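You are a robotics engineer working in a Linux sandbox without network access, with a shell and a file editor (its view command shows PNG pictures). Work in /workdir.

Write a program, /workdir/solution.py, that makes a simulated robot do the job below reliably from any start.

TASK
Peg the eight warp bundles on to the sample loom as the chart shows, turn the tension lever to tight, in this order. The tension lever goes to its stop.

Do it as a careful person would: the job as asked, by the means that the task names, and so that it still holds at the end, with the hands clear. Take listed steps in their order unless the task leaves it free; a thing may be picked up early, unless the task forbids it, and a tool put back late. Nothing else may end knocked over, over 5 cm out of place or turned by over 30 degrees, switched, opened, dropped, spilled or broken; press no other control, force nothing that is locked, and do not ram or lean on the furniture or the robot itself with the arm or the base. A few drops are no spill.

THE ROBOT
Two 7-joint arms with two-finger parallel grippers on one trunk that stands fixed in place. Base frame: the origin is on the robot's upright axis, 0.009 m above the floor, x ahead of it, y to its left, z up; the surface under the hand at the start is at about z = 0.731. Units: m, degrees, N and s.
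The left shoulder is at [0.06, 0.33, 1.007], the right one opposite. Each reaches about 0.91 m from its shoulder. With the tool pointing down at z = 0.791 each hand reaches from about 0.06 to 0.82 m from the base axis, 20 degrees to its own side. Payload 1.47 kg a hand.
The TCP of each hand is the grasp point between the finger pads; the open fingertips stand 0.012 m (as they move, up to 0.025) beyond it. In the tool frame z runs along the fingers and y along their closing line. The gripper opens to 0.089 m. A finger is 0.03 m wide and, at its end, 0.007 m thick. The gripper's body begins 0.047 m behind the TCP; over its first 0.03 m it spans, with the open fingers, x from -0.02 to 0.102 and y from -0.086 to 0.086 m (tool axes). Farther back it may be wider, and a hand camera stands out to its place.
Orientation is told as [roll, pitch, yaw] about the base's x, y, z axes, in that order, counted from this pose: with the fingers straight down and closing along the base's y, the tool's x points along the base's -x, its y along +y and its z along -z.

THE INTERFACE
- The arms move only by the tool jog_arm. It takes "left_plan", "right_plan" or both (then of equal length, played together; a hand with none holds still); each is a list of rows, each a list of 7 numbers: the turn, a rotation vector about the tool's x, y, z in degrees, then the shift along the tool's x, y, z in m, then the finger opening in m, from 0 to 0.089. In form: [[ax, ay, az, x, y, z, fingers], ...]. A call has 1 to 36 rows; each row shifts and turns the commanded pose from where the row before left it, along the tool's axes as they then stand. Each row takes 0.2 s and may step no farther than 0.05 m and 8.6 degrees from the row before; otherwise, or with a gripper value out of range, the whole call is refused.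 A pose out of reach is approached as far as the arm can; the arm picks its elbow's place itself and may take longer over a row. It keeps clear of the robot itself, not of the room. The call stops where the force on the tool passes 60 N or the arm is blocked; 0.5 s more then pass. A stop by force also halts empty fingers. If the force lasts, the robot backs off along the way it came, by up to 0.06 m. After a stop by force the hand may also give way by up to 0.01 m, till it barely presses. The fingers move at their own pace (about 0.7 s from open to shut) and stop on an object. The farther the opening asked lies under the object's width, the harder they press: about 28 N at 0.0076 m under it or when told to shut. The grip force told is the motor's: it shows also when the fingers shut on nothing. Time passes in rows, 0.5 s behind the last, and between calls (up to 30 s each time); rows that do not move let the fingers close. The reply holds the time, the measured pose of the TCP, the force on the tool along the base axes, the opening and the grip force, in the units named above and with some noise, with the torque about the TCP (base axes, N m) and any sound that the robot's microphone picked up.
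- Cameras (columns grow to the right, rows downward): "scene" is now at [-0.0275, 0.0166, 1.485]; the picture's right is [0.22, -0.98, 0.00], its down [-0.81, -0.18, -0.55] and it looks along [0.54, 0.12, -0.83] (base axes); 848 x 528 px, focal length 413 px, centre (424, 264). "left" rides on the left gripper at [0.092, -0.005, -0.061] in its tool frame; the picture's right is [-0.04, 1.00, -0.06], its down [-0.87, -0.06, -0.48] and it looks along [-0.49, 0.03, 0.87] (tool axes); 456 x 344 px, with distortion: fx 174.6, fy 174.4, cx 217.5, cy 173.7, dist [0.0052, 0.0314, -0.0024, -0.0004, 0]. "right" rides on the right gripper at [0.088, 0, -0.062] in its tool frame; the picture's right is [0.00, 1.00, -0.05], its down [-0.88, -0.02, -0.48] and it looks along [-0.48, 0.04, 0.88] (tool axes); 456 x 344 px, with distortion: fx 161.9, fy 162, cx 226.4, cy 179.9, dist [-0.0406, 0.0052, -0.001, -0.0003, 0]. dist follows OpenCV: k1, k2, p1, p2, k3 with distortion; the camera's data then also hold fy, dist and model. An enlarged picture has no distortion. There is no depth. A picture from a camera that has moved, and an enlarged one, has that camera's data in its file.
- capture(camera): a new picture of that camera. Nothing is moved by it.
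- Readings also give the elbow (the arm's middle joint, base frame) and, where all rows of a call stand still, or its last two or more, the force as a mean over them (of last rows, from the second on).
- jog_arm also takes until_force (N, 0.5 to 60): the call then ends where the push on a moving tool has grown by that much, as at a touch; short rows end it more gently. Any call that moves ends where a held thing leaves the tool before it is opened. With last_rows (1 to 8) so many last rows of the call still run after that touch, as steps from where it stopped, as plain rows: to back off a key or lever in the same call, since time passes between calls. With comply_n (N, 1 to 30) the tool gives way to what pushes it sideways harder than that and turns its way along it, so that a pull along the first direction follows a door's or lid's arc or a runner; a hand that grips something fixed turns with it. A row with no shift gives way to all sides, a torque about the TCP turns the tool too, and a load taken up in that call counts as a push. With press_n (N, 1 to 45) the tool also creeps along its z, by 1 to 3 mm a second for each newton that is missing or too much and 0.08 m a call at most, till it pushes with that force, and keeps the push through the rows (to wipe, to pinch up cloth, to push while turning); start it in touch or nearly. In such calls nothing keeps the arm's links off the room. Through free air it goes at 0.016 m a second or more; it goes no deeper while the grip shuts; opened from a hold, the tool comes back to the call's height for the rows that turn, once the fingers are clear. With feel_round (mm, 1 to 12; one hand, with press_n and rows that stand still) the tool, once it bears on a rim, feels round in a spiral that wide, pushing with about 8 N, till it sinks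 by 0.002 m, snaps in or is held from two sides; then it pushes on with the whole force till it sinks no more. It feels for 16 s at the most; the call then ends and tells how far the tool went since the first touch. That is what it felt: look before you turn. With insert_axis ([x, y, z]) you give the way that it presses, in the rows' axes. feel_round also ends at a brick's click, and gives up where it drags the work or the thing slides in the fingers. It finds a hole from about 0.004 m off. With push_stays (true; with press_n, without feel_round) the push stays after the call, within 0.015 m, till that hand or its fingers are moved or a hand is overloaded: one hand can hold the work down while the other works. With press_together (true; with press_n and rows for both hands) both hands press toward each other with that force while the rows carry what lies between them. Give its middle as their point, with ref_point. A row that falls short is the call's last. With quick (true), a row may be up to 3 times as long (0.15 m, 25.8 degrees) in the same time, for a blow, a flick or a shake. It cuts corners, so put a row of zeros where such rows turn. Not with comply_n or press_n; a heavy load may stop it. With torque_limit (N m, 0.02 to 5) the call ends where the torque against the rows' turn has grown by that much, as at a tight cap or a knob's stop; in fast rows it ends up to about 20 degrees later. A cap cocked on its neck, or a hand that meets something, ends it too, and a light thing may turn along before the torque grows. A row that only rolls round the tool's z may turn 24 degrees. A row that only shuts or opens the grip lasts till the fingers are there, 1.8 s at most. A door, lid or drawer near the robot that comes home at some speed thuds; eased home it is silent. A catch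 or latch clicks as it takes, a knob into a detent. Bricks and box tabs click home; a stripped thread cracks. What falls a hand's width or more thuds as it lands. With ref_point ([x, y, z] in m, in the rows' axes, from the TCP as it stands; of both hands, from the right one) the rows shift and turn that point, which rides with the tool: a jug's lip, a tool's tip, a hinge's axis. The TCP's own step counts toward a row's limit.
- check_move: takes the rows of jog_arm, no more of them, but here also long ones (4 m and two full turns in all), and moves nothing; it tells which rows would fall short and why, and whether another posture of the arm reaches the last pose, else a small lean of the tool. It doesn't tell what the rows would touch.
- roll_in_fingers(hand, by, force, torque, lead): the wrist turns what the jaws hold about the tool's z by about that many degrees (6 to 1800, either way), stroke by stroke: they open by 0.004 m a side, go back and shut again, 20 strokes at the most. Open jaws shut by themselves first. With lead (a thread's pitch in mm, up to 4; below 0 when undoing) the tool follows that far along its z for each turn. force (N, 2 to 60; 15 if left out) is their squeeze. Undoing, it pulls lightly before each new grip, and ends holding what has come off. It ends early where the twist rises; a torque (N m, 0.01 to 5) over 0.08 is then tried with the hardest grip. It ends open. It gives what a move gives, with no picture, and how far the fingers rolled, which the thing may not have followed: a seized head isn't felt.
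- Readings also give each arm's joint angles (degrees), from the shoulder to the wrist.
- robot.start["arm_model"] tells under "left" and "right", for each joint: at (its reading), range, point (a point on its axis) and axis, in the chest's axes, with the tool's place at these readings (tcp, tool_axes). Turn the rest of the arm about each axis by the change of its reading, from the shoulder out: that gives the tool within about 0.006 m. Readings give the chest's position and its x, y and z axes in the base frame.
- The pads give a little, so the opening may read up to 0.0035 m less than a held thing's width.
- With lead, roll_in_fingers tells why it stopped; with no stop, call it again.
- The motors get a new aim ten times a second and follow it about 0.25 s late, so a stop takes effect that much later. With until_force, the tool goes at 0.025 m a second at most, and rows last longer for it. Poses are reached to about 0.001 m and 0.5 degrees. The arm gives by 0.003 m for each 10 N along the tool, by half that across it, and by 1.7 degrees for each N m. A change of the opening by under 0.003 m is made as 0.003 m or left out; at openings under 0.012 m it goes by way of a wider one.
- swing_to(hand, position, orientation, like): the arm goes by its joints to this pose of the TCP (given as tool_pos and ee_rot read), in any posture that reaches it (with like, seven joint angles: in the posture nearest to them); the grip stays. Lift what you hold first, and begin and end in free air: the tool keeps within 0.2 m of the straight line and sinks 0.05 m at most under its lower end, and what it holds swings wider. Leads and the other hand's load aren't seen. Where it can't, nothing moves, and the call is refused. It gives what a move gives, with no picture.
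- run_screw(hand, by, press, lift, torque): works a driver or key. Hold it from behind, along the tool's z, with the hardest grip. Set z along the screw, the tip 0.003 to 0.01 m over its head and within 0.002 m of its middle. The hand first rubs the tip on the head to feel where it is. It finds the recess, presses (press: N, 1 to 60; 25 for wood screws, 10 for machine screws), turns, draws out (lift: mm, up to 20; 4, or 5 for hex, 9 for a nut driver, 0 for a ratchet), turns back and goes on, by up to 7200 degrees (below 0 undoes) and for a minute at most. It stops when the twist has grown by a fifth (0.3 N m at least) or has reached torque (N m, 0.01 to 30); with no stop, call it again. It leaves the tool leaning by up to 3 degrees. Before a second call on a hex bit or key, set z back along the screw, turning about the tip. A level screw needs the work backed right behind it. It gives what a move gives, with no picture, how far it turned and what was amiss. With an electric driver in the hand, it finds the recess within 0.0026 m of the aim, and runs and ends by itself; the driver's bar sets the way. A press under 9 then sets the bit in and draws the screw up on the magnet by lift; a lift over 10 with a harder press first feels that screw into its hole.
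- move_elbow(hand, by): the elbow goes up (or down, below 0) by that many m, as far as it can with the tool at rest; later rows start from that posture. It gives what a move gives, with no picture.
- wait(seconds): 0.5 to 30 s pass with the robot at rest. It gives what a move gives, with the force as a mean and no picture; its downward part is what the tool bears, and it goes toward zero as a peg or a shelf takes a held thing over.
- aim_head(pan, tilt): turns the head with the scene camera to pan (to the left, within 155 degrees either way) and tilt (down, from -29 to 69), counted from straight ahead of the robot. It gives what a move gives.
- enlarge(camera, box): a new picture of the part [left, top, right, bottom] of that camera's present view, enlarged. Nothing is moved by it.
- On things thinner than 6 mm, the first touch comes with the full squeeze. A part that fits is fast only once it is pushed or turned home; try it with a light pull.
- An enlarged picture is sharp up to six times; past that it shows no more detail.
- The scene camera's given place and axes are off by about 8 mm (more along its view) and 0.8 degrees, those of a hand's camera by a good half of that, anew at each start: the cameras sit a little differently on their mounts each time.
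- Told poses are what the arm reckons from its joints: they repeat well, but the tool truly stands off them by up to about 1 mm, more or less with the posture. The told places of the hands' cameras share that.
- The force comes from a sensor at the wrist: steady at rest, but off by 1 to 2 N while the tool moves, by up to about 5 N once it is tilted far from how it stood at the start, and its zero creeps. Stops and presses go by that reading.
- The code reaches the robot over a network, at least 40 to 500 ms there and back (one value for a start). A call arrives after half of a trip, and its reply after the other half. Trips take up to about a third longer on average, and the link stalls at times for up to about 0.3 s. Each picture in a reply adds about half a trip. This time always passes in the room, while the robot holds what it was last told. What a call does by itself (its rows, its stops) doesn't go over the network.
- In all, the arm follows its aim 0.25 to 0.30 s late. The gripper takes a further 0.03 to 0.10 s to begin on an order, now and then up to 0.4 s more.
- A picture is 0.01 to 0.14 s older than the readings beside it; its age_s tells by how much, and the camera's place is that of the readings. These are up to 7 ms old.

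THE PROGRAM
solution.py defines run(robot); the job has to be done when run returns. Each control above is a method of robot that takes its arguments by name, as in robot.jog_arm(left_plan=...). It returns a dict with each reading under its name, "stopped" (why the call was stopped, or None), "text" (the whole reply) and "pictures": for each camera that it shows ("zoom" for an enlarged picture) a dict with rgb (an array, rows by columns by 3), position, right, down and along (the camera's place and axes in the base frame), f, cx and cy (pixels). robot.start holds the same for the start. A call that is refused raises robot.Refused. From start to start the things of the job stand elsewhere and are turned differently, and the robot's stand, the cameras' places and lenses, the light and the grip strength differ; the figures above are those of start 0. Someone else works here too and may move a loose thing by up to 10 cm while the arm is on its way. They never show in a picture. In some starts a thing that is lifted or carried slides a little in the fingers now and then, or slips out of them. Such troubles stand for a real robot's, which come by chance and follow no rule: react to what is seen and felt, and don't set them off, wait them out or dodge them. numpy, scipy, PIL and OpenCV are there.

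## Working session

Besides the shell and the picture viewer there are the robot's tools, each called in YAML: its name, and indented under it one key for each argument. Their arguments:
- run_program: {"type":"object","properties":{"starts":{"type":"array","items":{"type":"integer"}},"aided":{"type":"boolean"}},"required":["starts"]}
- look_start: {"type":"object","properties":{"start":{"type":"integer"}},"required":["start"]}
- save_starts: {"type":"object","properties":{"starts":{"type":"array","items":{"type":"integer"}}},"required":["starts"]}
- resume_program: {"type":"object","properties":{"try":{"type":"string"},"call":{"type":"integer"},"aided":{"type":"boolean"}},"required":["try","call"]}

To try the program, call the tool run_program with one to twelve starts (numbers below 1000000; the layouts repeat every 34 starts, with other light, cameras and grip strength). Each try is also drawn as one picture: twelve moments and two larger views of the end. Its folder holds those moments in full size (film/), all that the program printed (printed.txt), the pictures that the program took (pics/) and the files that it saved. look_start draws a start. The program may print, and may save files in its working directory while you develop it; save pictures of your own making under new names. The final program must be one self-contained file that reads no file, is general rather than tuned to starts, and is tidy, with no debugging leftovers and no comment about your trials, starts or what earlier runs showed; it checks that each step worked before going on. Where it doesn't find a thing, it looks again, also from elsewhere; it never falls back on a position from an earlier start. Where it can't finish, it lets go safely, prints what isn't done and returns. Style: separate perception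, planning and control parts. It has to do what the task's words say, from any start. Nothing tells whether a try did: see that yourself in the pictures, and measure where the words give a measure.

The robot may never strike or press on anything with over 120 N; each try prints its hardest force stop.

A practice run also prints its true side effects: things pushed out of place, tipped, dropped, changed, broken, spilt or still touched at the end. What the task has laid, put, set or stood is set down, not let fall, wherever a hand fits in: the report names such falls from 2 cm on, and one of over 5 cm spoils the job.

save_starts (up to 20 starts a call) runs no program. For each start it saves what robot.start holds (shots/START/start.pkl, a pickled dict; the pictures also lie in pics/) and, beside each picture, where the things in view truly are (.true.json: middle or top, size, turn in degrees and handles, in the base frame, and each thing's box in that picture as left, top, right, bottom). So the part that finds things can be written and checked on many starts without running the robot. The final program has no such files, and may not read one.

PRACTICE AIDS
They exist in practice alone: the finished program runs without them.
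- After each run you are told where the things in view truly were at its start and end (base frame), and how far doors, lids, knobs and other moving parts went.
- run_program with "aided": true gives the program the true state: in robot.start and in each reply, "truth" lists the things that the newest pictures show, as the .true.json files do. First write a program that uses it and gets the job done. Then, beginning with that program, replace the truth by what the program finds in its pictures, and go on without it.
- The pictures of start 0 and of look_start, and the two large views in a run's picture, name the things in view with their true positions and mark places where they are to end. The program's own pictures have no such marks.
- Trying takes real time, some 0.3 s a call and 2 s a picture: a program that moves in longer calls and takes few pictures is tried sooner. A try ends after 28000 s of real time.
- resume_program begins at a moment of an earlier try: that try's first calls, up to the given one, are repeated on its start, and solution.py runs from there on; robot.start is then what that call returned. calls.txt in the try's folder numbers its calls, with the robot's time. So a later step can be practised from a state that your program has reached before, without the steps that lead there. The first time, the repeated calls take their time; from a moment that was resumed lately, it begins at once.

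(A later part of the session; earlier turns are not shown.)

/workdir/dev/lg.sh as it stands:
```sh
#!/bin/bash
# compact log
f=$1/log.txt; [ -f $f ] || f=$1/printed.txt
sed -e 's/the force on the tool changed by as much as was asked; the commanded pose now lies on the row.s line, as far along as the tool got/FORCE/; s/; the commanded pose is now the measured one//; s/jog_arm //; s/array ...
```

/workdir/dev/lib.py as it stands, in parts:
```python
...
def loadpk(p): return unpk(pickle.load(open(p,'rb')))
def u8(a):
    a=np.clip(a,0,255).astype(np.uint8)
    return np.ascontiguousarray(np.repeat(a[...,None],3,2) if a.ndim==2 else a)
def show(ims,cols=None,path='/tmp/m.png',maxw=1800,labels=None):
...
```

run_program:
  starts: [0,1,3,4,5,7,10,11,12,13,14,15]

```text
start 0: the program ran to its end; ended at 1733 s after 1008 calls; force stops 0; side effects: none; picture: runs/021_start0/film.png
truly, at the start (base frame, m): warp bundle middle [0.52, 0.491, 0.74]; warp peg middle [0.56, 0.601, 0.744], turned 131.0 degrees; warp peg middle [0.48, 0.381, 0.738], turned -49.0 degrees; warp bundle middle [0.532, -0.129, 0.74]; warp peg middle [0.502, -0.217, 0.744], turned 134.0 degrees; warp peg middle [0.532, -0.016, 0.738], turned 153.0 degrees; warp bundle middle [0.59, 0.553, 0.743]; warp peg middle [0.479, 0.535, 0.744], turned -97.0 degrees; warp peg middle [0.701, 0.548, 0.738], turned -150.0 degrees; warp bundle middle [0.602, -0.172, 0.744]; warp peg middle [0.496, -0.147, 0.744], turned 155.0 degrees; warp peg middle [0.709, -0.178, 0.738], turned 165.0 degrees; warp bundle middle [0.548, 0.341, 0.733]; warp peg middle [0.435, 0.363, 0.738], turned 107.0 degrees; warp peg middle [0.669, 0.334, 0.738], turned -89.0 degrees; warp bundle middle [0.314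, -0.078, 0.707]
truly, at the end (base frame, m): warp bundle middle [0.533, 0.278, 0.807]; warp peg middle [0.653, 0.279, 0.815], turned -135.0 degrees; warp peg middle [0.414, 0.277, 0.816], turned 105.0 degrees; warp bundle middle [0.533, 0.248, 0.807]; warp peg middle [0.653, 0.249, 0.815], turned -138.0 degrees; warp peg middle [0.414, 0.247, 0.815], turned -14.0 degrees; warp bundle middle [0.534, 0.218, 0.807]; warp peg middle [0.653, 0.219, 0.815], turned -78.0 degrees; warp peg middle [0.414, 0.217, 0.815], turned -17.0 degrees; warp bundle middle [0.534, 0.188, 0.807]; warp peg middle [0.653, 0.189, 0.815], turned -133.0 degrees; warp peg middle [0.414, 0.187, 0.815], turned 78.0 degrees; warp bundle middle [0.534, 0.158, 0.807]; warp peg middle [0.654, 0.159, 0.815], turned 72.0 degrees; warp peg middle [0.414, 0.157, 0.815], turned 74.0 degrees; warp bundle middle [0.534, 0.128, 0.807]
376 Setback: the fingers did not get hold.
1008 All bundles are pegged on and the lever is at tight.

start 1: the program ran to its end; ended at 1667 s after 953 calls; force stops 1, the hardest at 89 N; side effects: none; picture: runs/021_start1/film.png
truly, at the start (base frame, m): warp bundle middle [0.478, 0.448, 0.739]; warp peg middle [0.416, 0.471, 0.744], turned 61.0 degrees; warp peg middle [0.531, 0.511, 0.744], turned 11.0 degrees; warp bundle middle [0.629, -0.241, 0.748]; warp peg middle [0.574, -0.257, 0.744], turned -157.0 degrees; warp peg middle [0.734, -0.235, 0.738], turned -59.0 degrees; warp bundle middle [0.448, 0.362, 0.734]; warp peg middle [0.333, 0.373, 0.738], turned 169.0 degrees; warp peg middle [0.565, 0.354, 0.738], turned -42.0 degrees; warp bundle middle [0.592, -0.24, 0.741]; warp peg middle [0.608, -0.331, 0.738], turned -60.0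 degrees; warp peg middle [0.607, -0.22, 0.744], turned -20.0 degrees; warp bundle middle [0.539, 0.388, 0.737]; warp peg middle [0.421, 0.41, 0.744], turned 129.0 degrees; warp peg middle [0.655, 0.354, 0.738], turned -151.0 degrees; warp bundle middle [0.545, -0.161, 0.743]
truly, at the end (base frame, m): warp bundle middle [0.498, 0.258, 0.808]; warp peg middle [0.379, 0.244, 0.816], turned -39.0 degrees; warp peg middle [0.617, 0.271, 0.815], turned 111.0 degrees; warp bundle middle [0.502, 0.228, 0.807]; warp peg middle [0.383, 0.214, 0.816], turned -128.0 degrees; warp peg middle [0.62, 0.242, 0.815], turned 173.0 degrees; warp bundle middle [0.505, 0.198, 0.808]; warp peg middle [0.386, 0.184, 0.815], turned 141.0 degrees; warp peg middle [0.624, 0.212, 0.817], turned 31.0 degrees; warp bundle middle [0.509, 0.168, 0.807]; warp peg middle [0.39, 0.155, 0.815], turned -40.0 degrees; warp peg middle [0.627, 0.182, 0.815], turned 153.0 degrees; warp bundle middle [0.512, 0.138, 0.807]; warp peg middle [0.631, 0.152, 0.816], turned 83.0 degrees; warp peg middle [0.393, 0.125, 0.815], turned -142.0 degrees; warp bundle middle [0.515, 0.109, 0.807]
371 Setback: the fingers did not get hold.
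953 All bundles are pegged on and the lever is at tight.

start 3: the program ran to its end; ended at 2129 s after 1355 calls; force stops 1, the hardest at 76 N; side effects: none; picture: runs/021_start3/film.png
truly, at the start (base frame, m): warp bundle middle [0.582, 0.537, 0.753]; warp peg middle [0.622, 0.478, 0.758], turned -19.0 degrees; warp peg middle [0.587, 0.612, 0.752], turned -1.0 degrees; warp bundle middle [0.574, -0.279, 0.752]; warp peg middle [0.511, -0.353, 0.752], turned -91.0 degrees; warp peg middle [0.662, -0.291, 0.757], turned -43.0 degrees; warp bundle middle [0.598, 0.526, 0.758]; warp peg middle [0.491, 0.473, 0.758], turned 112.0 degrees; warp peg middle [0.697, 0.582, 0.752], turned -155.0 degrees; warp bundle middle [0.77, -0.003, 0.752]; warp peg middle [0.745, -0.01, 0.757], turned 31.0 degrees; warp peg middle [0.774, 0.053, 0.752], turned 170.0 degrees; warp bundle middle [0.397, 0.485, 0.759]; warp peg middle [0.368, 0.544, 0.752], turned 99.0 degrees; warp peg middle [0.364, 0.497, 0.752], turned 2.0 degrees; warp bundle middle [0.483, -0.281, 0.755]
truly, at the end (base frame, m): warp bundle middle [0.564, 0.246, 0.815]; warp peg middle [0.45, 0.237, 0.829], turned 169.0 degrees; warp peg middle [0.679, 0.254, 0.83], turned 82.0 degrees; warp bundle middle [0.566, 0.217, 0.815]; warp peg middle [0.681, 0.224, 0.83], turned -176.0 degrees; warp peg middle [0.452, 0.207, 0.829], turned 50.0 degrees; warp bundle middle [0.568, 0.186, 0.815]; warp peg middle [0.684, 0.194, 0.83], turned -75.0 degrees; warp peg middle [0.455, 0.177, 0.829], turned -71.0 degrees; warp bundle middle [0.771, -0.003, 0.751]; warp peg middle [0.747, -0.011, 0.752], turned 70.0 degrees; warp peg middle [0.774, 0.053, 0.752], turned 170.0 degrees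; warp bundle middle [0.572, 0.126, 0.815]; warp peg middle [0.688, 0.134, 0.829], turned 20.0 degrees; warp peg middle [0.459, 0.118, 0.83], turned -40.0 degrees; warp bundle middle [0.575, 0.096, 0.815]
791 Setback: the fingers did not get hold.
872 Setback: no bundle is to be seen that can be taken.
952 Setback: no bundle is to be seen that can be taken.
1032 Setback: no bundle is to be seen that can be taken.
1112 Setback: no bundle is to be seen that can be taken.
1192 Setback: no bundle is to be seen that can be taken.
1272 Setback: no bundle is to be seen that can be taken.
1352 Setback: no bundle is to be seen that can be taken.
1355 Not done: lanes 4 are not pegged on.
1355 Not done: the lever is not at tight.

start 4: the program ran to its end; ended at 1705 s after 1116 calls; force stops 0; side effects: none; picture: runs/021_start4/film.png
truly, at the start (base frame, m): warp bundle middle [0.444, 0.461, 0.753]; warp peg middle [0.413, 0.572, 0.752], turned 46.0 degrees; warp peg middle [0.496, 0.406, 0.759], turned -62.0 degrees; warp bundle middle [0.343, -0.274, 0.748]; warp peg middle [0.336, -0.28, 0.752], turned 129.0 degrees; warp peg middle [0.319, -0.311, 0.752], turned -106.0 degrees; warp bundle middle [0.416, 0.476, 0.753]; warp peg middle [0.385, 0.501, 0.758], turned 4.0 degrees; warp peg middle [0.402, 0.377, 0.758], turned -143.0 degrees; warp bundle middle [0.571, -0.246, 0.758]; warp peg middle [0.466, -0.226, 0.758], turned 154.0 degrees; warp peg middle [0.674, -0.21, 0.752], turned -63.0 degrees; warp bundle middle [0.48, 0.286, 0.747]; warp peg middle [0.414, 0.285, 0.752], turned 154.0 degrees; warp peg middle [0.547, 0.276, 0.752], turned -142.0 degrees; warp bundle middle [0.568, -0.015, 0.769]
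truly, at the end (base frame, m): warp bundle middle [0.461, 0.19, 0.822]; warp peg middle [0.58, 0.202, 0.83], turned 19.0 degrees; warp peg middle [0.342, 0.177, 0.829], turned -24.0 degrees; warp bundle middle [0.464, 0.16, 0.821]; warp peg middle [0.583, 0.172, 0.829], turned -9.0 degrees; warp peg middle [0.345, 0.147, 0.829], turned -41.0 degrees; warp bundle middle [0.467, 0.13, 0.821]; warp peg middle [0.586, 0.143, 0.829], turned 112.0 degrees; warp peg middle [0.348, 0.118, 0.829], turned 126.0 degrees; warp bundle middle [0.47, 0.1, 0.821]; warp peg middle [0.352, 0.088, 0.829], turned 154.0 degrees; warp peg middle [0.589, 0.113, 0.829], turned 113.0 degrees; warp bundle middle [0.474, 0.07, 0.821]; warp peg middle [0.592, 0.083, 0.829], turned 64.0 degrees; warp peg middle [0.355, 0.058, 0.829], turned -63.0 degrees; warp bundle middle [0.477, 0.041, 0.822]
327 Setback: the fingers did not get hold.
1116 All bundles are pegged on and the lever is at tight.

start 5: the program ran to its end; ended at 1722 s after 1018 calls; force stops 1, the hardest at 60 N; side effects: none; picture: runs/021_start5/film.png
truly, at the start (base frame, m): warp bundle middle [0.595, 0.366, 0.745]; warp peg middle [0.483, 0.38, 0.746], turned -145.0 degrees; warp peg middle [0.702, 0.355, 0.74], turned 61.0 degrees; warp bundle middle [0.513, -0.21, 0.74]; warp peg middle [0.519, -0.091, 0.74], turned 143.0 degrees; warp peg middle [0.514, -0.328, 0.747], turned -59.0 degrees; warp bundle middle [0.605, 0.48, 0.745]; warp peg middle [0.512, 0.498, 0.746], turned 139.0 degrees; warp peg middle [0.702, 0.473, 0.74], turned -168.0 degrees; warp bundle middle [0.641, -0.322, 0.737]; warp peg middle [0.65, -0.315, 0.74], turned 33.0 degrees; warp peg middle [0.655, -0.279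, 0.74], turned 168.0 degrees; warp bundle middle [0.458, 0.521, 0.743]; warp peg middle [0.512, 0.591, 0.74], turned -7.0 degrees; warp peg middle [0.38, 0.494, 0.74], turned -79.0 degrees; warp bundle middle [0.468, -0.377, 0.734]
truly, at the end (base frame, m): warp bundle middle [0.515, 0.208, 0.809]; warp peg middle [0.634, 0.194, 0.816], turned 100.0 degrees; warp peg middle [0.396, 0.222, 0.817], turned 42.0 degrees; warp bundle middle [0.512, 0.178, 0.809]; warp peg middle [0.393, 0.192, 0.817], turned 158.0 degrees; warp peg middle [0.63, 0.165, 0.816], turned 67.0 degrees; warp bundle middle [0.508, 0.149, 0.809]; warp peg middle [0.627, 0.135, 0.816], turned 130.0 degrees; warp peg middle [0.389, 0.162, 0.816], turned -134.0 degrees; warp bundle middle [0.505, 0.119, 0.809]; warp peg middle [0.623, 0.105, 0.817], turned -137.0 degrees; warp peg middle [0.386, 0.133, 0.817], turned 129.0 degrees; warp bundle middle [0.501, 0.089, 0.809]; warp peg middle [0.382, 0.103, 0.817], turned -112.0 degrees; warp peg middle [0.62, 0.075, 0.816], turned -170.0 degrees; warp bundle middle [0.498, 0.059, 0.808]
850 Setback: the fingers did not get hold.
1018 All bundles are pegged on and the lever is at tight.

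start 7: the program ran to its end; ended at 1971 s after 1143 calls; force stops 0; side effects: none; picture: runs/021_start7/film.png
truly, at the start (base frame, m): warp bundle middle [0.417, 0.43, 0.753]; warp peg middle [0.343, 0.473, 0.758], turned -128.0 degrees; warp peg middle [0.47, 0.471, 0.758], turned 98.0 degrees; warp bundle middle [0.553, -0.299, 0.756]; warp peg middle [0.485, -0.363, 0.752], turned -77.0 degrees; warp peg middle [0.658, -0.297, 0.752], turned -178.0 degrees; warp bundle middle [0.402, 0.415, 0.754]; warp peg middle [0.392, 0.397, 0.758], turned 6.0 degrees; warp peg middle [0.424, 0.332, 0.752], turned -75.0 degrees; warp bundle middle [0.41, -0.103, 0.755]; warp peg middle [0.329, -0.103, 0.752], turned -79.0 degrees; warp peg middle [0.439, -0.06, 0.752], turned 176.0 degrees; warp bundle middle [0.431, 0.308, 0.747]; warp peg middle [0.317, 0.295, 0.752], turned 153.0 degrees; warp peg middle [0.505, 0.338, 0.752], turned 109.0 degrees; warp bundle middle [0.478, -0.354, 0.75]
truly, at the end (base frame, m): warp bundle middle [0.434, 0.228, 0.822]; warp peg middle [0.314, 0.221, 0.831], turned -74.0 degrees; warp peg middle [0.553, 0.235, 0.831], turned 177.0 degrees; warp bundle middle [0.436, 0.198, 0.822]; warp peg middle [0.316, 0.191, 0.83], turned -162.0 degrees; warp peg middle [0.555, 0.205, 0.83], turned 20.0 degrees; warp bundle middle [0.437, 0.168, 0.821]; warp peg middle [0.318, 0.161, 0.829], turned 2.0 degrees; warp peg middle [0.557, 0.175, 0.83], turned 163.0 degrees; warp bundle middle [0.439, 0.138, 0.822]; warp peg middle [0.32, 0.131, 0.83], turned 49.0 degrees; warp peg middle [0.559, 0.145, 0.83], turned -12.0 degrees; warp bundle middle [0.441, 0.108, 0.822]; warp peg middle [0.322, 0.101, 0.831],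 turned -72.0 degrees; warp peg middle [0.561, 0.115, 0.829], turned 19.0 degrees; warp bundle middle [0.443, 0.078, 0.822]
55 Setback: the fingers did not get hold.
86 Setback: the fingers did not get hold.
116 Setback: the fingers did not get hold.
141 Setback: the fingers met something on their way down.
173 Setback: the fingers did not get hold.
293 Setback: the fingers did not get hold.
1142 All bundles are pegged on and the lever is at tight.

start 10: the program ran to its end; ended at 1449 s after 908 calls; force stops 0; side effects: none; picture: runs/021_start10/film.png
truly, at the start (base frame, m): warp bundle middle [0.515, 0.423, 0.746]; warp peg middle [0.611, 0.417, 0.741], turned 162.0 degrees; warp peg middle [0.481, 0.48, 0.741], turned 28.0 degrees; warp bundle middle [0.511, -0.382, 0.746]; warp peg middle [0.424, -0.337, 0.747], turned -160.0 degrees; warp peg middle [0.62, -0.405, 0.741], turned -87.0 degrees; warp bundle middle [0.442, 0.445, 0.74]; warp peg middle [0.479, 0.335, 0.747], turned 122.0 degrees; warp bundle middle [0.356, -0.271, 0.746]; warp peg middle [0.415, -0.195, 0.741], turned 110.0 degrees; warp peg middle [0.261, -0.297, 0.741], turned 17.0 degrees; warp bundle middle [0.381, 0.197, 0.736]; warp peg middle [0.494, 0.183, 0.741], turned -85.0 degrees; warp peg middle [0.263, 0.216, 0.741], turned -106.0 degrees; warp bundle middle [0.341, -0.411, 0.74]; warp peg middle [0.251, -0.468, 0.741], turned -138.0 degrees
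truly, at the end (base frame, m): warp bundle middle [0.438, 0.116, 0.81]; warp peg middle [0.318, 0.121, 0.818], turned 163.0 degrees; warp peg middle [0.557, 0.112, 0.818], turned 103.0 degrees; warp bundle middle [0.437, 0.086, 0.81]; warp peg middle [0.317, 0.091, 0.818], turned 58.0 degrees; warp peg middle [0.556, 0.082, 0.818], turned 43.0 degrees; warp bundle middle [0.435, 0.057, 0.809]; warp peg middle [0.316, 0.061, 0.818], turned -144.0 degrees; warp peg middle [0.555, 0.052, 0.818], turned 81.0 degrees; warp bundle middle [0.434, 0.026, 0.81]; warp peg middle [0.315, 0.031, 0.818], turned 0.0 degrees; warp peg middle [0.554, 0.022, 0.818], turned -154.0 degrees; warp bundle middle [0.433, -0.003, 0.81]; warp peg middle [0.553, -0.008, 0.818], turned 13.0 degrees; warp peg middle [0.314, 0.001, 0.818], turned -48.0 degrees; warp bundle middle [0.432, -0.033, 0.81]
452 Setback: the fingers did not get hold.
908 All bundles are pegged on and the lever is at tight.

start 11: the program ran to its end; ended at 1413 s after 912 calls; force stops 0; side effects: none; picture: runs/021_start11/film.png
truly, at the start (base frame, m): warp bundle middle [0.604, 0.466, 0.745]; warp peg middle [0.497, 0.483, 0.746], turned 111.0 degrees; warp peg middle [0.698, 0.444, 0.74], turned 0.0 degrees; warp bundle middle [0.595, -0.034, 0.735]; warp peg middle [0.683, -0.009, 0.74], turned 94.0 degrees; warp peg middle [0.575, -0.02, 0.745], turned -6.0 degrees; warp bundle middle [0.713, 0.342, 0.735]; warp peg middle [0.707, 0.357, 0.74], turned -61.0 degrees; warp peg middle [0.732, 0.334, 0.744], turned 51.0 degrees; warp bundle middle [0.632, -0.148, 0.745]; warp peg middle [0.555, -0.189, 0.746], turned -168.0 degrees; warp peg middle [0.732, -0.165, 0.74], turned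 -166.0 degrees; warp bundle middle [0.592, 0.522, 0.741]; warp peg middle [0.527, 0.451, 0.746], turned 133.0 degrees; warp peg middle [0.608, 0.596, 0.74], turned 70.0 degrees; warp bundle middle [0.448, -0.081, 0.742]
truly, at the end (base frame, m): warp bundle middle [0.555, 0.246, 0.809]; warp peg middle [0.675, 0.254, 0.817], turned 88.0 degrees; warp peg middle [0.436, 0.239, 0.817], turned -102.0 degrees; warp bundle middle [0.557, 0.216, 0.809]; warp peg middle [0.677, 0.224, 0.817], turned 79.0 degrees; warp peg middle [0.438, 0.209, 0.817], turned -37.0 degrees; warp bundle middle [0.559, 0.186, 0.81]; warp peg middle [0.678, 0.194, 0.817], turned 107.0 degrees; warp peg middle [0.44, 0.179, 0.817], turned -12.0 degrees; warp bundle middle [0.561, 0.156, 0.81]; warp peg middle [0.442, 0.149, 0.818], turned -63.0 degrees; warp peg middle [0.68, 0.164, 0.817], turned 53.0 degrees; warp bundle middle [0.563, 0.126, 0.808]; warp peg middle [0.682, 0.134, 0.817], turned -163.0 degrees; warp peg middle [0.443, 0.119, 0.817], turned 49.0 degrees; warp bundle middle [0.565, 0.096, 0.809]
145 Setback: the fingers did not get hold.
677 Setback: the fingers did not get hold.
877 Setback: the right hand cannot reach [ 0.51 -0.02  1.  ].
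912 All bundles are pegged on and the lever is at tight.

start 12: the program ran to its end; ended at 1716 s after 963 calls; force stops 0; side effects: none; picture: runs/021_start12/film.png
truly, at the start (base frame, m): warp bundle middle [0.436, 0.403, 0.748]; warp peg middle [0.424, 0.399, 0.753], turned 45.0 degrees; warp peg middle [0.512, 0.43, 0.753], turned 81.0 degrees; warp bundle middle [0.269, -0.23, 0.753]; warp peg middle [0.229, -0.242, 0.747], turned -143.0 degrees; warp peg middle [0.245, -0.189, 0.747], turned 88.0 degrees; warp bundle middle [0.483, 0.474, 0.75]; warp peg middle [0.378, 0.437, 0.753], turned 135.0 degrees; warp peg middle [0.589, 0.476, 0.747], turned -8.0 degrees; warp bundle middle [0.413, -0.265, 0.748]; warp peg middle [0.337, -0.321, 0.753], turned -43.0 degrees; warp peg middle [0.481, -0.235, 0.753], turned 0.0 degrees; warp bundle middle [0.386, 0.524, 0.744]; warp peg middle [0.289, 0.569, 0.747], turned 110.0 degrees; warp peg middle [0.484, 0.48, 0.753], turned 88.0 degrees; warp bundle middle [0.42, -0.436, 0.742]
truly, at the end (base frame, m): warp bundle middle [0.428, 0.166, 0.817]; warp peg middle [0.547, 0.163, 0.825], turned 43.0 degrees; warp peg middle [0.308, 0.169, 0.824], turned -28.0 degrees; warp bundle middle [0.427, 0.136, 0.816]; warp peg middle [0.307, 0.139, 0.824], turned 21.0 degrees; warp peg middle [0.547, 0.133, 0.824], turned 47.0 degrees; warp bundle middle [0.426, 0.106, 0.817]; warp peg middle [0.546, 0.103, 0.824], turned 139.0 degrees; warp peg middle [0.307, 0.109, 0.825], turned -16.0 degrees; warp bundle middle [0.426, 0.076, 0.816]; warp peg middle [0.545, 0.073, 0.824], turned -45.0 degrees; warp peg middle [0.306, 0.079, 0.825], turned 15.0 degrees; warp bundle middle [0.425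, 0.046, 0.815]; warp peg middle [0.305, 0.049, 0.824], turned -49.0 degrees; warp peg middle [0.544, 0.043, 0.824], turned 43.0 degrees; warp bundle middle [0.424, 0.016, 0.815]
533 Setback: the fingers did not get hold.
648 Setback: the fingers met something on their way down.
963 All bundles are pegged on and the lever is at tight.

start 13: the program ran to its end; ended at 294 s after 193 calls; force stops 0; side effects: none; picture: runs/021_start13/film.png
truly, at the start (base frame, m): warp bundle middle [0.562, 0.319, 0.741]; warp peg middle [0.62, 0.248, 0.74], turned -1.0 degrees; warp peg middle [0.59, 0.383, 0.74], turned 158.0 degrees; warp bundle middle [0.397, -0.298, 0.739]; warp peg middle [0.402, -0.38, 0.74], turned 177.0 degrees; warp peg middle [0.368, -0.265, 0.75], turned -79.0 degrees; warp bundle middle [0.477, 0.523, 0.745]; warp peg middle [0.359, 0.52, 0.746], turned -33.0 degrees; warp peg middle [0.586, 0.542, 0.74], turned -124.0 degrees; warp bundle middle [0.468, -0.126, 0.741]; warp peg middle [0.506, -0.113, 0.746], turned -121.0 degrees; warp peg middle [0.434, -0.092, 0.742], turned 130.0 degrees; warp bundle middle [0.541, 0.601, 0.738]; warp peg middle [0.48, 0.622, 0.74], turned 74.0 degrees; warp peg middle [0.562, 0.609, 0.74], turned 169.0 degrees; warp bundle middle [0.455, -0.345, 0.735]
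truly, at the end (base frame, m): warp bundle middle [0.562, 0.319, 0.741]; warp peg middle [0.62, 0.248, 0.74], turned -1.0 degrees; warp peg middle [0.59, 0.383, 0.74], turned 158.0 degrees; warp bundle middle [0.397, -0.298, 0.739]; warp peg middle [0.402, -0.38, 0.74], turned 177.0 degrees; warp peg middle [0.368, -0.265, 0.75], turned -79.0 degrees; warp bundle middle [0.477, 0.523, 0.745]; warp peg middle [0.359, 0.52, 0.746], turned -33.0 degrees; warp peg middle [0.586, 0.542, 0.74], turned -124.0 degrees; warp bundle middle [0.468, -0.126, 0.741]; warp peg middle [0.506, -0.113, 0.746], turned -121.0 degrees; warp peg middle [0.434, -0.092, 0.742], turned 130.0 degrees; warp bundle middle [0.541, 0.601, 0.738]; warp peg middle [0.48, 0.622, 0.74], turned 74.0 degrees; warp peg middle [0.562, 0.609, 0.74], turned 169.0 degrees; warp bundle middle [0.455, -0.345, 0.735]
21 Setback: the right arm was stopped on its way.
44 Setback: the right arm was stopped on its way.
67 Setback: the right arm was stopped on its way.
90 Setback: the right arm was stopped on its way.
113 Setback: the right arm was stopped on its way.
136 Setback: the right arm was stopped on its way.
159 Setback: the right arm was stopped on its way.
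182 Setback: the right arm was stopped on its way.
185 Not done: lanes 1, 2, 3, 4, 5, 6, 7, 8 are not pegged on.
185 Not done: the lever is not at tight.

start 14: the program ran to its end; ended at 1669 s after 803 calls; force stops 0; side effects: none; picture: runs/021_start14/film.png
truly, at the start (base frame, m): warp bundle middle [0.505, 0.464, 0.748]; warp peg middle [0.543, 0.471, 0.753], turned -87.0 degrees; warp peg middle [0.486, 0.538, 0.746], turned 71.0 degrees; warp bundle middle [0.563, -0.23, 0.744]; warp peg middle [0.546, -0.2, 0.75], turned -64.0 degrees; warp peg middle [0.596, -0.286, 0.75], turned -75.0 degrees; warp bundle middle [0.532, 0.475, 0.749]; warp peg middle [0.445, 0.489, 0.75], turned 141.0 degrees; warp peg middle [0.63, 0.517, 0.744], turned 169.0 degrees; warp bundle middle [0.681, -0.057, 0.738]; warp peg middle [0.585, -0.083, 0.744], turned 116.0 degrees; warp peg middle [0.701, 0.009, 0.744], turned 147.0 degrees; warp bundle middle [0.545, 0.361, 0.748]; warp peg middle [0.515, 0.415, 0.753], turned -23.0 degrees; warp peg middle [0.639, 0.331, 0.744], turned 165.0 degrees; warp bundle middle [0.726, -0.138, 0.739]
truly, at the end (base frame, m): warp bundle middle [0.499, 0.197, 0.814]; warp peg middle [0.38, 0.188, 0.82], turned -162.0 degrees; warp peg middle [0.618, 0.205, 0.82], turned -30.0 degrees; warp bundle middle [0.501, 0.167, 0.812]; warp peg middle [0.382, 0.158, 0.821], turned -91.0 degrees; warp peg middle [0.62, 0.176, 0.82], turned 100.0 degrees; warp bundle middle [0.503, 0.137, 0.813]; warp peg middle [0.622, 0.146, 0.821], turned 48.0 degrees; warp peg middle [0.384, 0.128, 0.822], turned -161.0 degrees; warp bundle middle [0.506, 0.107, 0.812]; warp peg middle [0.386, 0.098, 0.82], turned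 48.0 degrees; warp peg middle [0.625, 0.116, 0.821], turned 91.0 degrees; warp bundle middle [0.508, 0.077, 0.813]; warp peg middle [0.627, 0.086, 0.821], turned -147.0 degrees; warp peg middle [0.389, 0.068, 0.822], turned 50.0 degrees; warp bundle middle [0.51, 0.047, 0.812]
564 Setback: the fingers did not get hold.
587 Setback: the fingers did not get hold.
803 All bundles are pegged on and the lever is at tight.

start 15: the program ran to its end; ended at 1451 s after 801 calls; force stops 0; side effects: none; picture: runs/021_start15/film.png
truly, at the start (base frame, m): warp bundle middle [0.6, 0.511, 0.744]; warp peg middle [0.568, 0.429, 0.747], turned 54.0 degrees; warp peg middle [0.627, 0.615, 0.741], turned 65.0 degrees; warp bundle middle [0.565, -0.241, 0.742]; warp peg middle [0.551, -0.138, 0.747], turned 156.0 degrees; warp peg middle [0.518, -0.338, 0.741], turned -118.0 degrees; warp bundle middle [0.605, 0.473, 0.747]; warp peg middle [0.697, 0.424, 0.741], turned -18.0 degrees; warp peg middle [0.512, 0.522, 0.747], turned 176.0 degrees; warp bundle middle [0.65, -0.196, 0.746]; warp peg middle [0.54, -0.212, 0.747], turned -130.0 degrees; warp peg middle [0.758, -0.19, 0.741], turned -49.0 degrees; warp bundle middle [0.391, 0.511, 0.747]; warp peg middle [0.39, 0.596, 0.741], turned 98.0 degrees; warp peg middle [0.366, 0.491, 0.741], turned 63.0 degrees; warp bundle middle [0.613, -0.311, 0.738]
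truly, at the end (base frame, m): warp bundle middle [0.556, 0.25, 0.804]; warp peg middle [0.443, 0.24, 0.818], turned -161.0 degrees; warp peg middle [0.672, 0.258, 0.818], turned 110.0 degrees; warp bundle middle [0.56, 0.218, 0.804]; warp peg middle [0.675, 0.229, 0.818], turned 133.0 degrees; warp peg middle [0.446, 0.21, 0.819], turned 72.0 degrees; warp bundle middle [0.561, 0.19, 0.803]; warp peg middle [0.448, 0.18, 0.818], turned -40.0 degrees; warp peg middle [0.677, 0.199, 0.818], turned 141.0 degrees; warp bundle middle [0.564, 0.159, 0.803]; warp peg middle [0.45, 0.151, 0.818], turned -37.0 degrees; warp peg middle [0.68, 0.169, 0.819], turned 50.0 degrees; warp bundle middle [0.566, 0.13, 0.804]; warp peg middle [0.682, 0.139, 0.818], turned -126.0 degrees; warp peg middle [0.453, 0.121, 0.819], turned -131.0 degrees; warp bundle middle [0.569, 0.1, 0.805]
753 Setback: the right hand cannot reach [ 0.51 -0.02  1.  ].
759 Setback: the right hand cannot reach [ 0.51 -0.02  1.  ].
765 Setback: the right hand cannot reach [ 0.51 -0.02  1.  ].
771 Setback: the right hand cannot reach [ 0.51 -0.02  1.  ].
777 Setback: the right hand cannot reach [ 0.51 -0.02  1.  ].
783 Setback: the right hand cannot reach [ 0.51 -0.02  1.  ].
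789 Setback: the right hand cannot reach [ 0.51 -0.02  1.  ].
795 Setback: the right hand cannot reach [ 0.51 -0.02  1.  ].
801 Not done: the lever is not at tight.
```

```bash
cd /workdir; cp -r src /tmp/src_021
for s in 0 1 3 4 5 7 10 11 12 13 14 15; do echo == $s; bash dev/lg.sh runs/021_start$s | grep '!' | grep -v "heard: snap" | cut -c1-330 | awk '{k=$4 $5 $6 $7; if(c[k]++<2) print}'; done
```

```text
== 0
[180 t=336] ! let_hang row 5 (left hand): FORCE [] [(0.0152, ([ 1.6, -3.5, 4.3])), (0.0161, ([-0.1, 0.7, -2.7]))]
[374 t=638] ! relax row 1 (left hand): the held thing left the tool [] [(0.0, ([-0.5, 0.1, 0.5])), (0.0889, ([0. , 0.5, 0. ]))]
[616 t=1057] ! lay_down row 9 (right hand): FORCE [] [(0.0889, ([ 0. , -0.3, 0.3])), (0.0152, ([ 0.3, -0.4, 1.9]))]
[811 t=1436] ! let_go None ['heard: thud, thud'] [(0.0161, ([ 2., -4., 3.])), (0.0293, ([ 0.5, 1. , -1.6]))]
[908 t=1595] ! let_hang row 4 (right hand): FORCE [] [(0.0156, ([ 1.5, -4.1, -0.8])), (0.0156, ([1.2, 0.9, 2.8]))]
== 1
[263 t=490] ! let_hang row 4 (left hand): FORCE [] [(0.0156, ([-0.3, -0.8, 3.9])), (0.016, ([-0.5, 3.3, -2.1]))]
[418 t=732] ! let_hang row 4 (left hand): FORCE [] [(0.0467, ([-0.1, -0.8, 3.5])), (0.0156, ([-0.8, 4. , -2.1]))]
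[435 t=762] ! bring_over row 5 (right hand): FORCE [] [(0.016, ([-3.5, -0.2, -0.2])), (0.0156, ([ 3.1, 1. , -0.9]))]
== 3
[514 t=871] ! let_hang row 5 (left hand): FORCE [] [(0.0154, ([ 0.2, -1. , 1.8])), (0.0157, ([-0.5, -0.2, -1.3]))]
[715 t=1192] ! let_hang row 5 (left hand): FORCE [] [(0.0157, ([ 0. , -0.5, 1.8])), (0.0157, ([-0.5, -0.2, -1.7]))]
== 4
[198 t=356] ! let_hang row 4 (right hand): FORCE [] [(0.0161, ([-0.3, -0.2, -5.3])), (0.0151, ([0.4, 1.7, 5.6]))]
[387 t=654] ! let_hang row 5 (right hand): FORCE [] [(0.0161, ([ 0.2, 0.1, -2.2])), (0.0156, ([-0.2, 1.3, 2.7]))]
[498 t=815] ! lay_down row 9 (right hand): FORCE [] [(0.0888, ([ 0.4, -0.2, 0.3])), (0.0031, ([ 0. , -0.1, 1. ]))]
== 5
[179 t=353] ! let_hang row 4 (right hand): FORCE [] [(0.0156, ([-0.3, -0.8, -4.5])), (0.0152, ([0.9, 0.3, 3.9]))]
[880 t=1489] ! lay_down row 8 (right hand): FORCE [] [(0.0889, ([ 1. , -1.3, 0.3])), (0.0031, ([ 0.6, -0.5, 0.5]))]
== 7
[53 t=107] ! relax row 1 (right hand): the held thing left the tool [] [(0.0888, ([-0.4, -0.4, -0.5])), (0.0, ([-0.2, -0.1, 0.5]))]
[141 t=293] ! pinch row 14 (right hand): FORCE [] [(0.0888, ([-0.2, -0.1, -0.8])), (0.0255, ([-0.9, -0.6, 0.7]))]
[291 t=574] ! relax row 1 (right hand): the held thing left the tool [] [(0.0888, ([-0.5, 0. , -0.8])), (0.0, ([0.3, 0.1, 0.5]))]
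[345 t=685] ! let_hang row 4 (right hand): FORCE [] [(0.016, ([-0.9, 0.1, -5. ])), (0.016, ([1.9, 2.3, 1.9]))]
[827 t=1490] ! let_hang row 5 (left hand): FORCE [] [(0.0157, ([-1.6, 0.6, 0.7])), (0.016, ([ 1.6, 2.1, -4.1]))]
[1012 t=1793] ! let_hang row 5 (left hand): FORCE [] [(0.0151, ([-1.9, 0.5, 0.6])), (0.0157, ([ 2.4, 2.1, -5. ]))]
== 10
[376 t=644] ! let_hang row 5 (right hand): FORCE [] [(0.0155, ([ 1. , -0.3, -4.8])), (0.0152, ([0.6, 0.2, 2.4]))]
== 11
[190 t=346] ! let_hang row 3 (right hand): FORCE [] [(0.0156, ([ 1.1, 0.2, -6.2])), (0.0152, ([1.2, 0.2, 4.5]))]
[399 t=659] ! let_hang row 5 (left hand): FORCE [] [(0.0152, ([1.2, 0.7, 0.6])), (0.0156, ([ 1. , -0.2, -2.2]))]
[495 t=810] ! let_hang row 4 (left hand): FORCE [] [(0.0152, ([1.2, 0.6, 2.1])), (0.0156, ([ 0.7, -0.4, -3.8]))]
[810 t=1283] ! let_hang row 3 (left hand): FORCE [] [(0.0468, ([1.5, 0.8, 1.2])), (0.0156, ([ 1. , -0.8, -2.9]))]
== 12
[70 t=156] ! let_hang row 5 (right hand): FORCE [] [(0.016, ([ 0.2, -0.9, -2. ])), (0.0152, ([-0.5, -0.1, 1.8]))]
[286 t=526] ! let_hang row 4 (left hand): FORCE [] [(0.0152, ([ 0.7, -0.9, 4.7])), (0.0163, ([-0.5, -0.3, -4.1]))]
[354 t=634] ! relax row 1 (left hand): the held thing left the tool [] [(0.0258, ([ 0.2, -0.2, 0.7])), (0.0885, ([-0.1, -0.1, 0.1]))]
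[531 t=949] ! relax row 1 (left hand): the held thing left the tool [] [(0.0, ([0.1, 0.1, 0.7])), (0.0889, ([-0.1, -0.5, -0.1]))]
[648 t=1156] ! pinch row 14 (left hand): FORCE [] [(0.0258, ([-0.7, -0.1, 2.3])), (0.0889, ([-0.5, -0.4, 0.3]))]
[733 t=1334] ! let_hang row 5 (left hand): FORCE [] [(0.0152, ([ 0.2, -0.7, 2.6])), (0.016, ([-0.6, -0.3, -2.1]))]
[840 t=1507] ! lay_down row 9 (right hand): FORCE [] [(0.0889, ([0. , 0. , 1.2])), (0.0023, ([-0.1, -0.8, 1.6]))]
== 13
[21 t=40] ! astray measure_loom right [-0.0029 -0.0086 0.0072] [ 1.0331 -1.9162 3.4142] [ 69.2 15.9 10.4 115.9 -57.4 63.5 114. ] t: 40.2|left_tool_pos: [0.4203, 0.4402, 1.0999]|left_ee_rot: [-0.1, 0.0, -60.0]|left_force: [-0.1, -0.2, -0.2]|left_torque: [0.04, -0.02, 0.0]|left_gripper_width: 0.0889|left_grip_force: 0.0|left_join
[44 t=77] ! astray measure_loom right [-0.001 -0.0073 0.0055] [ 0.493 -1.2458 2.4771] [ 73.9 16.8 4.6 114.9 -56.6 63.3 112.7] t: 76.7|left_tool_pos: [0.4202, 0.4401, 1.1003]|left_ee_rot: [-0.2, 0.2, -59.9]|left_force: [-0.2, -0.2, -0.5]|left_torque: [0.04, -0.04, -0.01]|left_gripper_width: 0.0889|left_grip_force: 0.1|left_jo
[67 t=112] ! astray measure_loom right [-0.0022 -0.0066 0.0047] [ 0.5268 -1.5941 2.1846] [ 68.9 17.3 10.2 114.6 -57.7 64.2 112.9] t: 111.5|left_tool_pos: [0.4202, 0.4399, 1.1001]|left_ee_rot: [0.0, 0.1, -60.1]|left_force: [-0.2, -0.2, -0.3]|left_torque: [0.03, -0.03, -0.01]|left_gripper_width: 0.0889|left_grip_force: 0.2|left_jo
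[90 t=148] ! astray measure_loom right [-0.0018 -0.0075 0.0051] [ 0.6727 -1.1284 2.4213] [ 74.1 16.8 4.5 115.2 -56.9 63. 113. ] t: 147.9|left_tool_pos: [0.4198, 0.4399, 1.1002]|left_ee_rot: [-0.1, 0.0, -60.0]|left_force: [-0.1, -0.2, 0.0]|left_torque: [0.03, -0.01, 0.0]|left_gripper_width: 0.0889|left_grip_force: 0.0|left_join
[113 t=183] ! astray measure_loom right [-0.002 -0.0068 0.0049] [ 0.5355 -1.5088 2.7822] [ 68.7 17.2 10.4 114.7 -57.9 64.3 113.7] t: 183.0|left_tool_pos: [0.4202, 0.4402, 1.0997]|left_ee_rot: [0.1, 0.0, -60.1]|left_force: [0.3, 0.4, -0.6]|left_torque: [-0.06, 0.04, 0.0]|left_gripper_width: 0.0889|left_grip_force: 0.0|left_joint 
[136 t=220] ! astray measure_loom right [-0.0012 -0.0068 0.0061] [ 0.2534 -1.4506 2.9679] [ 69.1 17.3 10. 114.5 -57.7 64.5 113.7] t: 219.5|left_tool_pos: [0.4202, 0.4402, 1.1003]|left_ee_rot: [0.2, 0.0, -59.9]|left_force: [0.0, -0.3, -0.2]|left_torque: [0.04, 0.0, 0.0]|left_gripper_width: 0.0889|left_grip_force: 0.0|left_joint a
[159 t=255] ! astray measure_loom right [-0.0015 -0.008 0.0063] [ 0.6525 -1.3672 2.5945] [ 74.4 16.7 4.1 115. -56.4 63. 112.6] t: 254.6|left_tool_pos: [0.4197, 0.44, 1.1]|left_ee_rot: [0.0, -0.2, -60.2]|left_force: [0.4, 0.0, -0.2]|left_torque: [-0.01, 0.06, 0.0]|left_gripper_width: 0.0889|left_grip_force: 0.2|left_joint angl
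[182 t=290] ! astray measure_loom right [-0.0023 -0.007 0.0057] [ 0.6031 -1.1803 2.6746] [ 69. 17. 10.2 114.9 -58. 64.4 113.7] t: 289.5|left_tool_pos: [0.4202, 0.44, 1.1003]|left_ee_rot: [0.2, 0.0, -60.1]|left_force: [0.2, -0.1, -0.6]|left_torque: [0.02, 0.04, 0.0]|left_gripper_width: 0.0889|left_grip_force: 0.0|left_joint an
== 14
[501 t=1086] ! let_hang row 5 (left hand): FORCE [] [(0.0154, ([0.1, 1.8, 1.8])), (0.0157, ([ 0.2, -0.3, -2.4]))]
== 15
[79 t=173] ! let_hang row 5 (right hand): FORCE [] [(0.016, ([ 0.3, -0.1, -1. ])), (0.0152, ([ 2.9, -1.6, 2.2]))]
[245 t=502] ! pass_to None ['heard: thud'] [(0.0156, ([ 0.2, 0.8, -5.6])), (0.0156, ([ 2.8, -1.7, 5.6]))]
[246 t=503] ! let_hang row 4 (right hand): FORCE [] [(0.0156, ([ 0.2, 0.4, -4.8])), (0.0156, ([ 2.8, -1.5, 5.7]))]
[261 t=534] ! let_hang row 5 (left hand): FORCE [] [(0.0156, ([-0.7, 0.2, 3.4])), (0.016, ([ 3.4, -1.4, -2.4]))]
[353 t=697] ! let_hang row 5 (right hand): FORCE [] [(0.0156, ([ 0.4, 0.5, -0.9])), (0.0152, ([ 3. , -1.3, 1.7]))]
[441 t=854] ! let_hang row 5 (left hand): FORCE [] [(0.0152, ([-0.1, 0.1, 3.5])), (0.0156, ([ 2.9, -1.1, -1.9]))]
```

```bash
cd /workdir && for s in 1 3 5; do echo == $s; bash dev/lg.sh runs/021_start$s | grep -B3 -A3 -i 'passed\|overload\|60 N\|blocked' | cut -c1-300; done; echo; bash dev/lg.sh runs/021_start0 | awk '/^\[7[6-9][0-9] |^\[8[0-3][0-9] /' | grep -v "seek seek" | cut -c1-200; echo; bash dev/lg.sh runs/021_start15 | awk '/^\[2[0-7][0-9] /' | grep -v "seek seek\|push" | cut -c1-200
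```

```text
== 1
[300 t=543] push left [-2. 0. 10.] z 846.2 clicks 5
[316 t=558] push right [-3. -1. 20.] z 841.5 clicks 5
[324 t=565] seated
[348 t=590] ! push_down row 1 (right hand): the force on the tool passed its limit at 89 N (the readings are from after the stop) ['heard: snap'] [(0.0296, ([-0.1, -0.3, 0.2])), (0.0, ([0.3, 0.5, 0.2]))]
[348 t=590] push right [0. 0. 0.] z 863.1 clicks 6
[350 t=592] PRESS right True
[360 t=605] survey {2: (2, 54, '')}
== 3
[423 t=724] push left [-2. 1. 10.] z 861.6 clicks 7
[441 t=741] push right [-2. -1. 19.] z 857.0 clicks 7
[449 t=749] seated
[476 t=776] ! push_down row 1 (right hand): the force on the tool passed its limit at 76 N (the readings are from after the stop) ['heard: snap'] [(0.0294, ([ 0.4, -0.6, -0.7])), (0.0, ([-0.8, -2.5, 3.2]))]
[476 t=776] push right [-1. -2. 2.] z 877.8 clicks 8
[478 t=778] PRESS right True
[488 t=793] survey {7: (2, 58, ''), 4: (2, 56, ''), 2: (2, 54, '')}
== 5
[673 t=1158] push left [-2. 1. 16.] z 849.7 clicks 11
[693 t=1178] push right [ 0. 1. 17.] z 841.9 clicks 11
[701 t=1186] seated
[722 t=1209] ! push_down row 1 (right hand): the force on the tool passed its limit at 60 N (the readings are from after the stop) ['heard: snap'] [(0.0296, ([ 0. , -0.8, 0.4])), (0.0, ([-1.9, -3.5, 4.2]))]
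[722 t=1209] push right [-2. -3. 4.] z 864.5 clicks 12
[725 t=1212] PRESS right True
[735 t=1226] survey {4: (2, 53, '')}

[760 t=1318] survey {1: (2, 59, '')}
[768 t=1330] survey {}
[775 t=1337] survey {}
[783 t=1354] survey {}
[783 t=1354] CHOOSE lane 1 head 0.16 [ 0.23 -0.5059 -0.0493] [ 0. 0. -1.]
[787 t=1374] seek look_again 0.84 [ 0.205 -0.5137 -0.0662] [-0.96 -0.28 0.01] gap 2.2
[787 t=1374] again head 2.16 [ 0.2307 -0.5062 -0.0493] [ 0. 0. -1.]
[793 t=1384] felt False [0.7 0.2 0.6] [-0.1 -0.2 0.7]
[794 t=1385] pinched 0.0156 [-0.0057 0.0002 0.0174] [0.5 0.7 0. ]
[808 t=1430] catch left 0.0161 length 0.236 [ 16. 36. 22. 104. 145. 120. 32.]
[811 t=1436] ! let_go None ['heard: thud, thud'] [(0.0161, ([ 2., -4., 3.])), (0.0293, ([ 0.5, 1. , -1.6]))]
[812 t=1438] let_hang right 0.0605
[821 t=1449] catch right 0.0156 length 0.236 [ 26. 18. -20. 128. 143. 135. 55.]
[823 t=1456] seek inspect 0.82 [-0.0073 0.0004 0.0391] [-0.31 0.02 0.95] gap 3.7
[824 t=1456] seek inspect 0.82 [-0.0119 0.0005 0.0408] [-0.34 0.01 0.94] gap 2.4
[824 t=1456] inspect [224.7903 159.1196 175.6056] [(2, ([ 2.4, 0. , -0.1])), (0, ([-1.5, 0. , 1.7]))]
[824 t=1456] LANE 1 [('left', (0.23), 0), ('right', (0.0), 0)]
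[828 t=1470] refit [-0.9 0.1 0.1]
[828 t=1470] hole [-0.4 0.2 0. ]
[829 t=1470] refit [ 1.6 -0.3 0.6]
[829 t=1470] hole [-0.1 0.1 0. ]
[834 t=1477] push left [-2. -0. 6.] z 854.7 clicks 12
[835 t=1478] enter left True [ 0.6 -0.3 -4.7] [ 1.7 -0.4 1.6]

[201 t=389] seated
[202 t=389] seated
[212 t=403] survey {3: (2, 52, {6}), 6: (2, 53, '')}
[212 t=403] CHOOSE lane 6 head 1.25 [ 0.3005 -0.2376 -0.0471] [ 0.17 -0.02 -0.98]
[216 t=430] seek look_again 0.88 [ 0.3171 -0.2435 -0.0666] [ 0.92 -0.39 0.01] gap 1.2
[216 t=430] again head 3.4 [ 0.2989 -0.2398 -0.0471] [ 0.17 -0.02 -0.98]
[222 t=439] felt False [-0.5 -0.1 -0.3] [ 0. -0.1 0.1]
[223 t=441] pinched 0.0156 [0.0053 0.0047 0.018 ] [0.2 0. 0.1]
[234 t=472] hook check 2
[244 t=498] catch left 0.0156 length 0.235 [ 19. 42. 24. 97. 149. 123. 31.]
[245 t=502] ! pass_to None ['heard: thud'] [(0.0156, ([ 0.2, 0.8, -5.6])), (0.0156, ([ 2.8, -1.7, 5.6]))]
[246 t=503] ! let_hang row 4 (right hand): FORCE [] [(0.0156, ([ 0.2, 0.4, -4.8])), (0.0156, ([ 2.8, -1.5, 5.7]))]
[248 t=507] let_hang right 0.0595
[257 t=518] catch right 0.016 length 0.236 [-39. 35. 53. 124. 114. 116. 32.]
[259 t=525] seek inspect 0.41 [0.0277 0.0003 0.0538] [0.33 0.02 0.94] gap 49.9
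[261 t=534] ! let_hang row 5 (left hand): FORCE [] [(0.0156, ([-0.7, 0.2, 3.4])), (0.016, ([ 3.4, -1.4, -2.4]))]
[263 t=536] let_hang left 0.0595
[263 t=536] inspect None [None, (0, ([0., 0., 0.]))]
[272 t=548] catch left 0.0156 length 0.236 [ 14. 36. 24. 106. 144. 120. 31.]
[274 t=555] seek inspect 0.81 [-0.012 -0.0008 0.0433] [-0.36 -0.01 0.93] gap 4.6
[275 t=555] seek inspect 0.77 [-0.0092 -0.0008 0.0415] [-0.32 -0. 0.95] gap 3.1
[275 t=555] inspect [189.6553 107.7279 56.9084] [(1, ([-1. , 0. , 4.5])), (1, ([0.8, 0. , 2.3]))]
[275 t=555] LANE 6 [('left', (0.23), 0), ('right', (0.0), 0)]
[279 t=568] refit [-1.2 -0.2 -0.7]
[279 t=568] hole [-0.4 0.4 0. ]
```

```bash
cd /workdir && bash dev/lg.sh runs/021_start0 | awk '/^\[(5[7-9]|6[0-9]|7[0-5]|8[6-9]|90)[0-9] /' | grep "survey\|CHOOSE\|HOOK\|hook\|laid\|LANE\|pinched" | cut -c1-200; echo; bash dev/lg.sh runs/021_start15 | awk '/^\[3[0-5][0-9] /' | grep "survey\|CHOOSE\|HOOK\|hook\|laid\|LANE"; grep -c "hook check" runs/021_start*/log.txt | tr '\n' ' '; grep -c HOOKED runs/021_start*/log.txt | tr '\n' ' '; rm -f /tmp/m.png; python3 - <<'E'
exec(open('/workdir/dev/lib.py').read())
ims=[];labs=[]
fs=[f for f in sorted(glob.glob('runs/021_start0/d_0[56]*')) if ('hook' in f or 'survey' in f) and 570<int(f.split('/d_')[1][:4])<640][:3]+['runs/021_start15/d_0212_survey.pkl','runs/021_start15/d_0234_view_hook.pkl']+sorted(glob.glob('runs/021_start15/d_03*survey*'))[:1]
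for f in fs:
    v=loadpk(f); v=v[0] if isinstance(v,list) else v
    im=u8(v.rgb); ims.append(cv2.resize(im,None,fx=600/im.shape[1],fy=600/im.shape[1],interpolation=cv2.INTER_AREA)); labs.append(f[5:])
show(ims,3,labels=labs)
E
```

```text
[590 t=984] CHOOSE lane 3 head 0.16 [ 0.0783 -0.3036 -0.0433] [ 0. 0. -1.]
[602 t=1012] pinched 0.0156 [0.0049 0.0017 0.0172] [0.6 0.4 0.3]
[612 t=1038] hook check 2
[612 t=1038] HOOKED
[618 t=1062] laid down [-0.0149 -0.4959 0.1744]
[625 t=1065] survey {6: (2, 56, {1}), 3: (2, 54, ''), 1: (2, 60, {6})}
[625 t=1065] CHOOSE lane 3 head 0.15 [ 0.2205 -0.5085 -0.0493] [ 0. 0. -1.]
[635 t=1094] pinched 0.0156 [-0.0046 -0. 0.0173] [0.2 0.1 0.1]
[665 t=1166] LANE 3 [('left', (0.23), 0), ('right', (0.0), 0)]
[726 t=1235] survey {6: (2, 58, {1}), 1: (2, 60, '')}
[726 t=1235] CHOOSE lane 1 END 1.77 [ 0.1994 -0.3847 -0.0464] [ 0. 0. -1.]
[737 t=1263] pinched 0.0469 [ 0.0052 -0.013 0.0155] [1.4 0.5 2. ]
[747 t=1289] hook check 0
[747 t=1289] HOOKED
[753 t=1313] laid down [-0.0155 -0.4951 0.1748]
[881 t=1525] survey {6: (2, 48, '')}
[881 t=1525] CHOOSE lane 6 head 1.43 [ 0.1898 -0.3083 -0.0433] [ 0. 0. -1.]
[892 t=1549] pinched 0.0156 [-0.0078 -0.0054 0.0238] [ 1.2 -0.5 1.3]

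[327 t=620] survey {3: (2, 58, '')}
[327 t=620] CHOOSE lane 3 head 0.01 [ 0.0494 -0.3406 -0.0433] [ 0. 0. -1.]
runs/021_start0/log.txt:4 runs/021_start1/log.txt:5 runs/021_start10/log.txt:3 runs/021_start11/log.txt:1 runs/021_start12/log.txt:1 runs/021_start13/log.txt:0 runs/021_start14/log.txt:3 runs/021_start15/log.txt:4 runs/021_start3/log.txt:2 runs/021_start4/log.txt:3 runs/021_start5/log.txt:2 runs/021_start7/log.txt:3 runs/021_start0/log.txt:2 runs/021_start1/log.txt:2 runs/021_start10/log.txt:0 runs/021_start11/log.txt:0 runs/021_start12/log.txt:0 runs/021_start13/log.txt:0 runs/021_start14/log.txt:0 runs/021_start15/log.txt:0 runs/021_start3/log.txt:0 runs/021_start4/log.txt:0 runs/021_start5/log.txt:0 runs/021_start7/log.txt:0 
```

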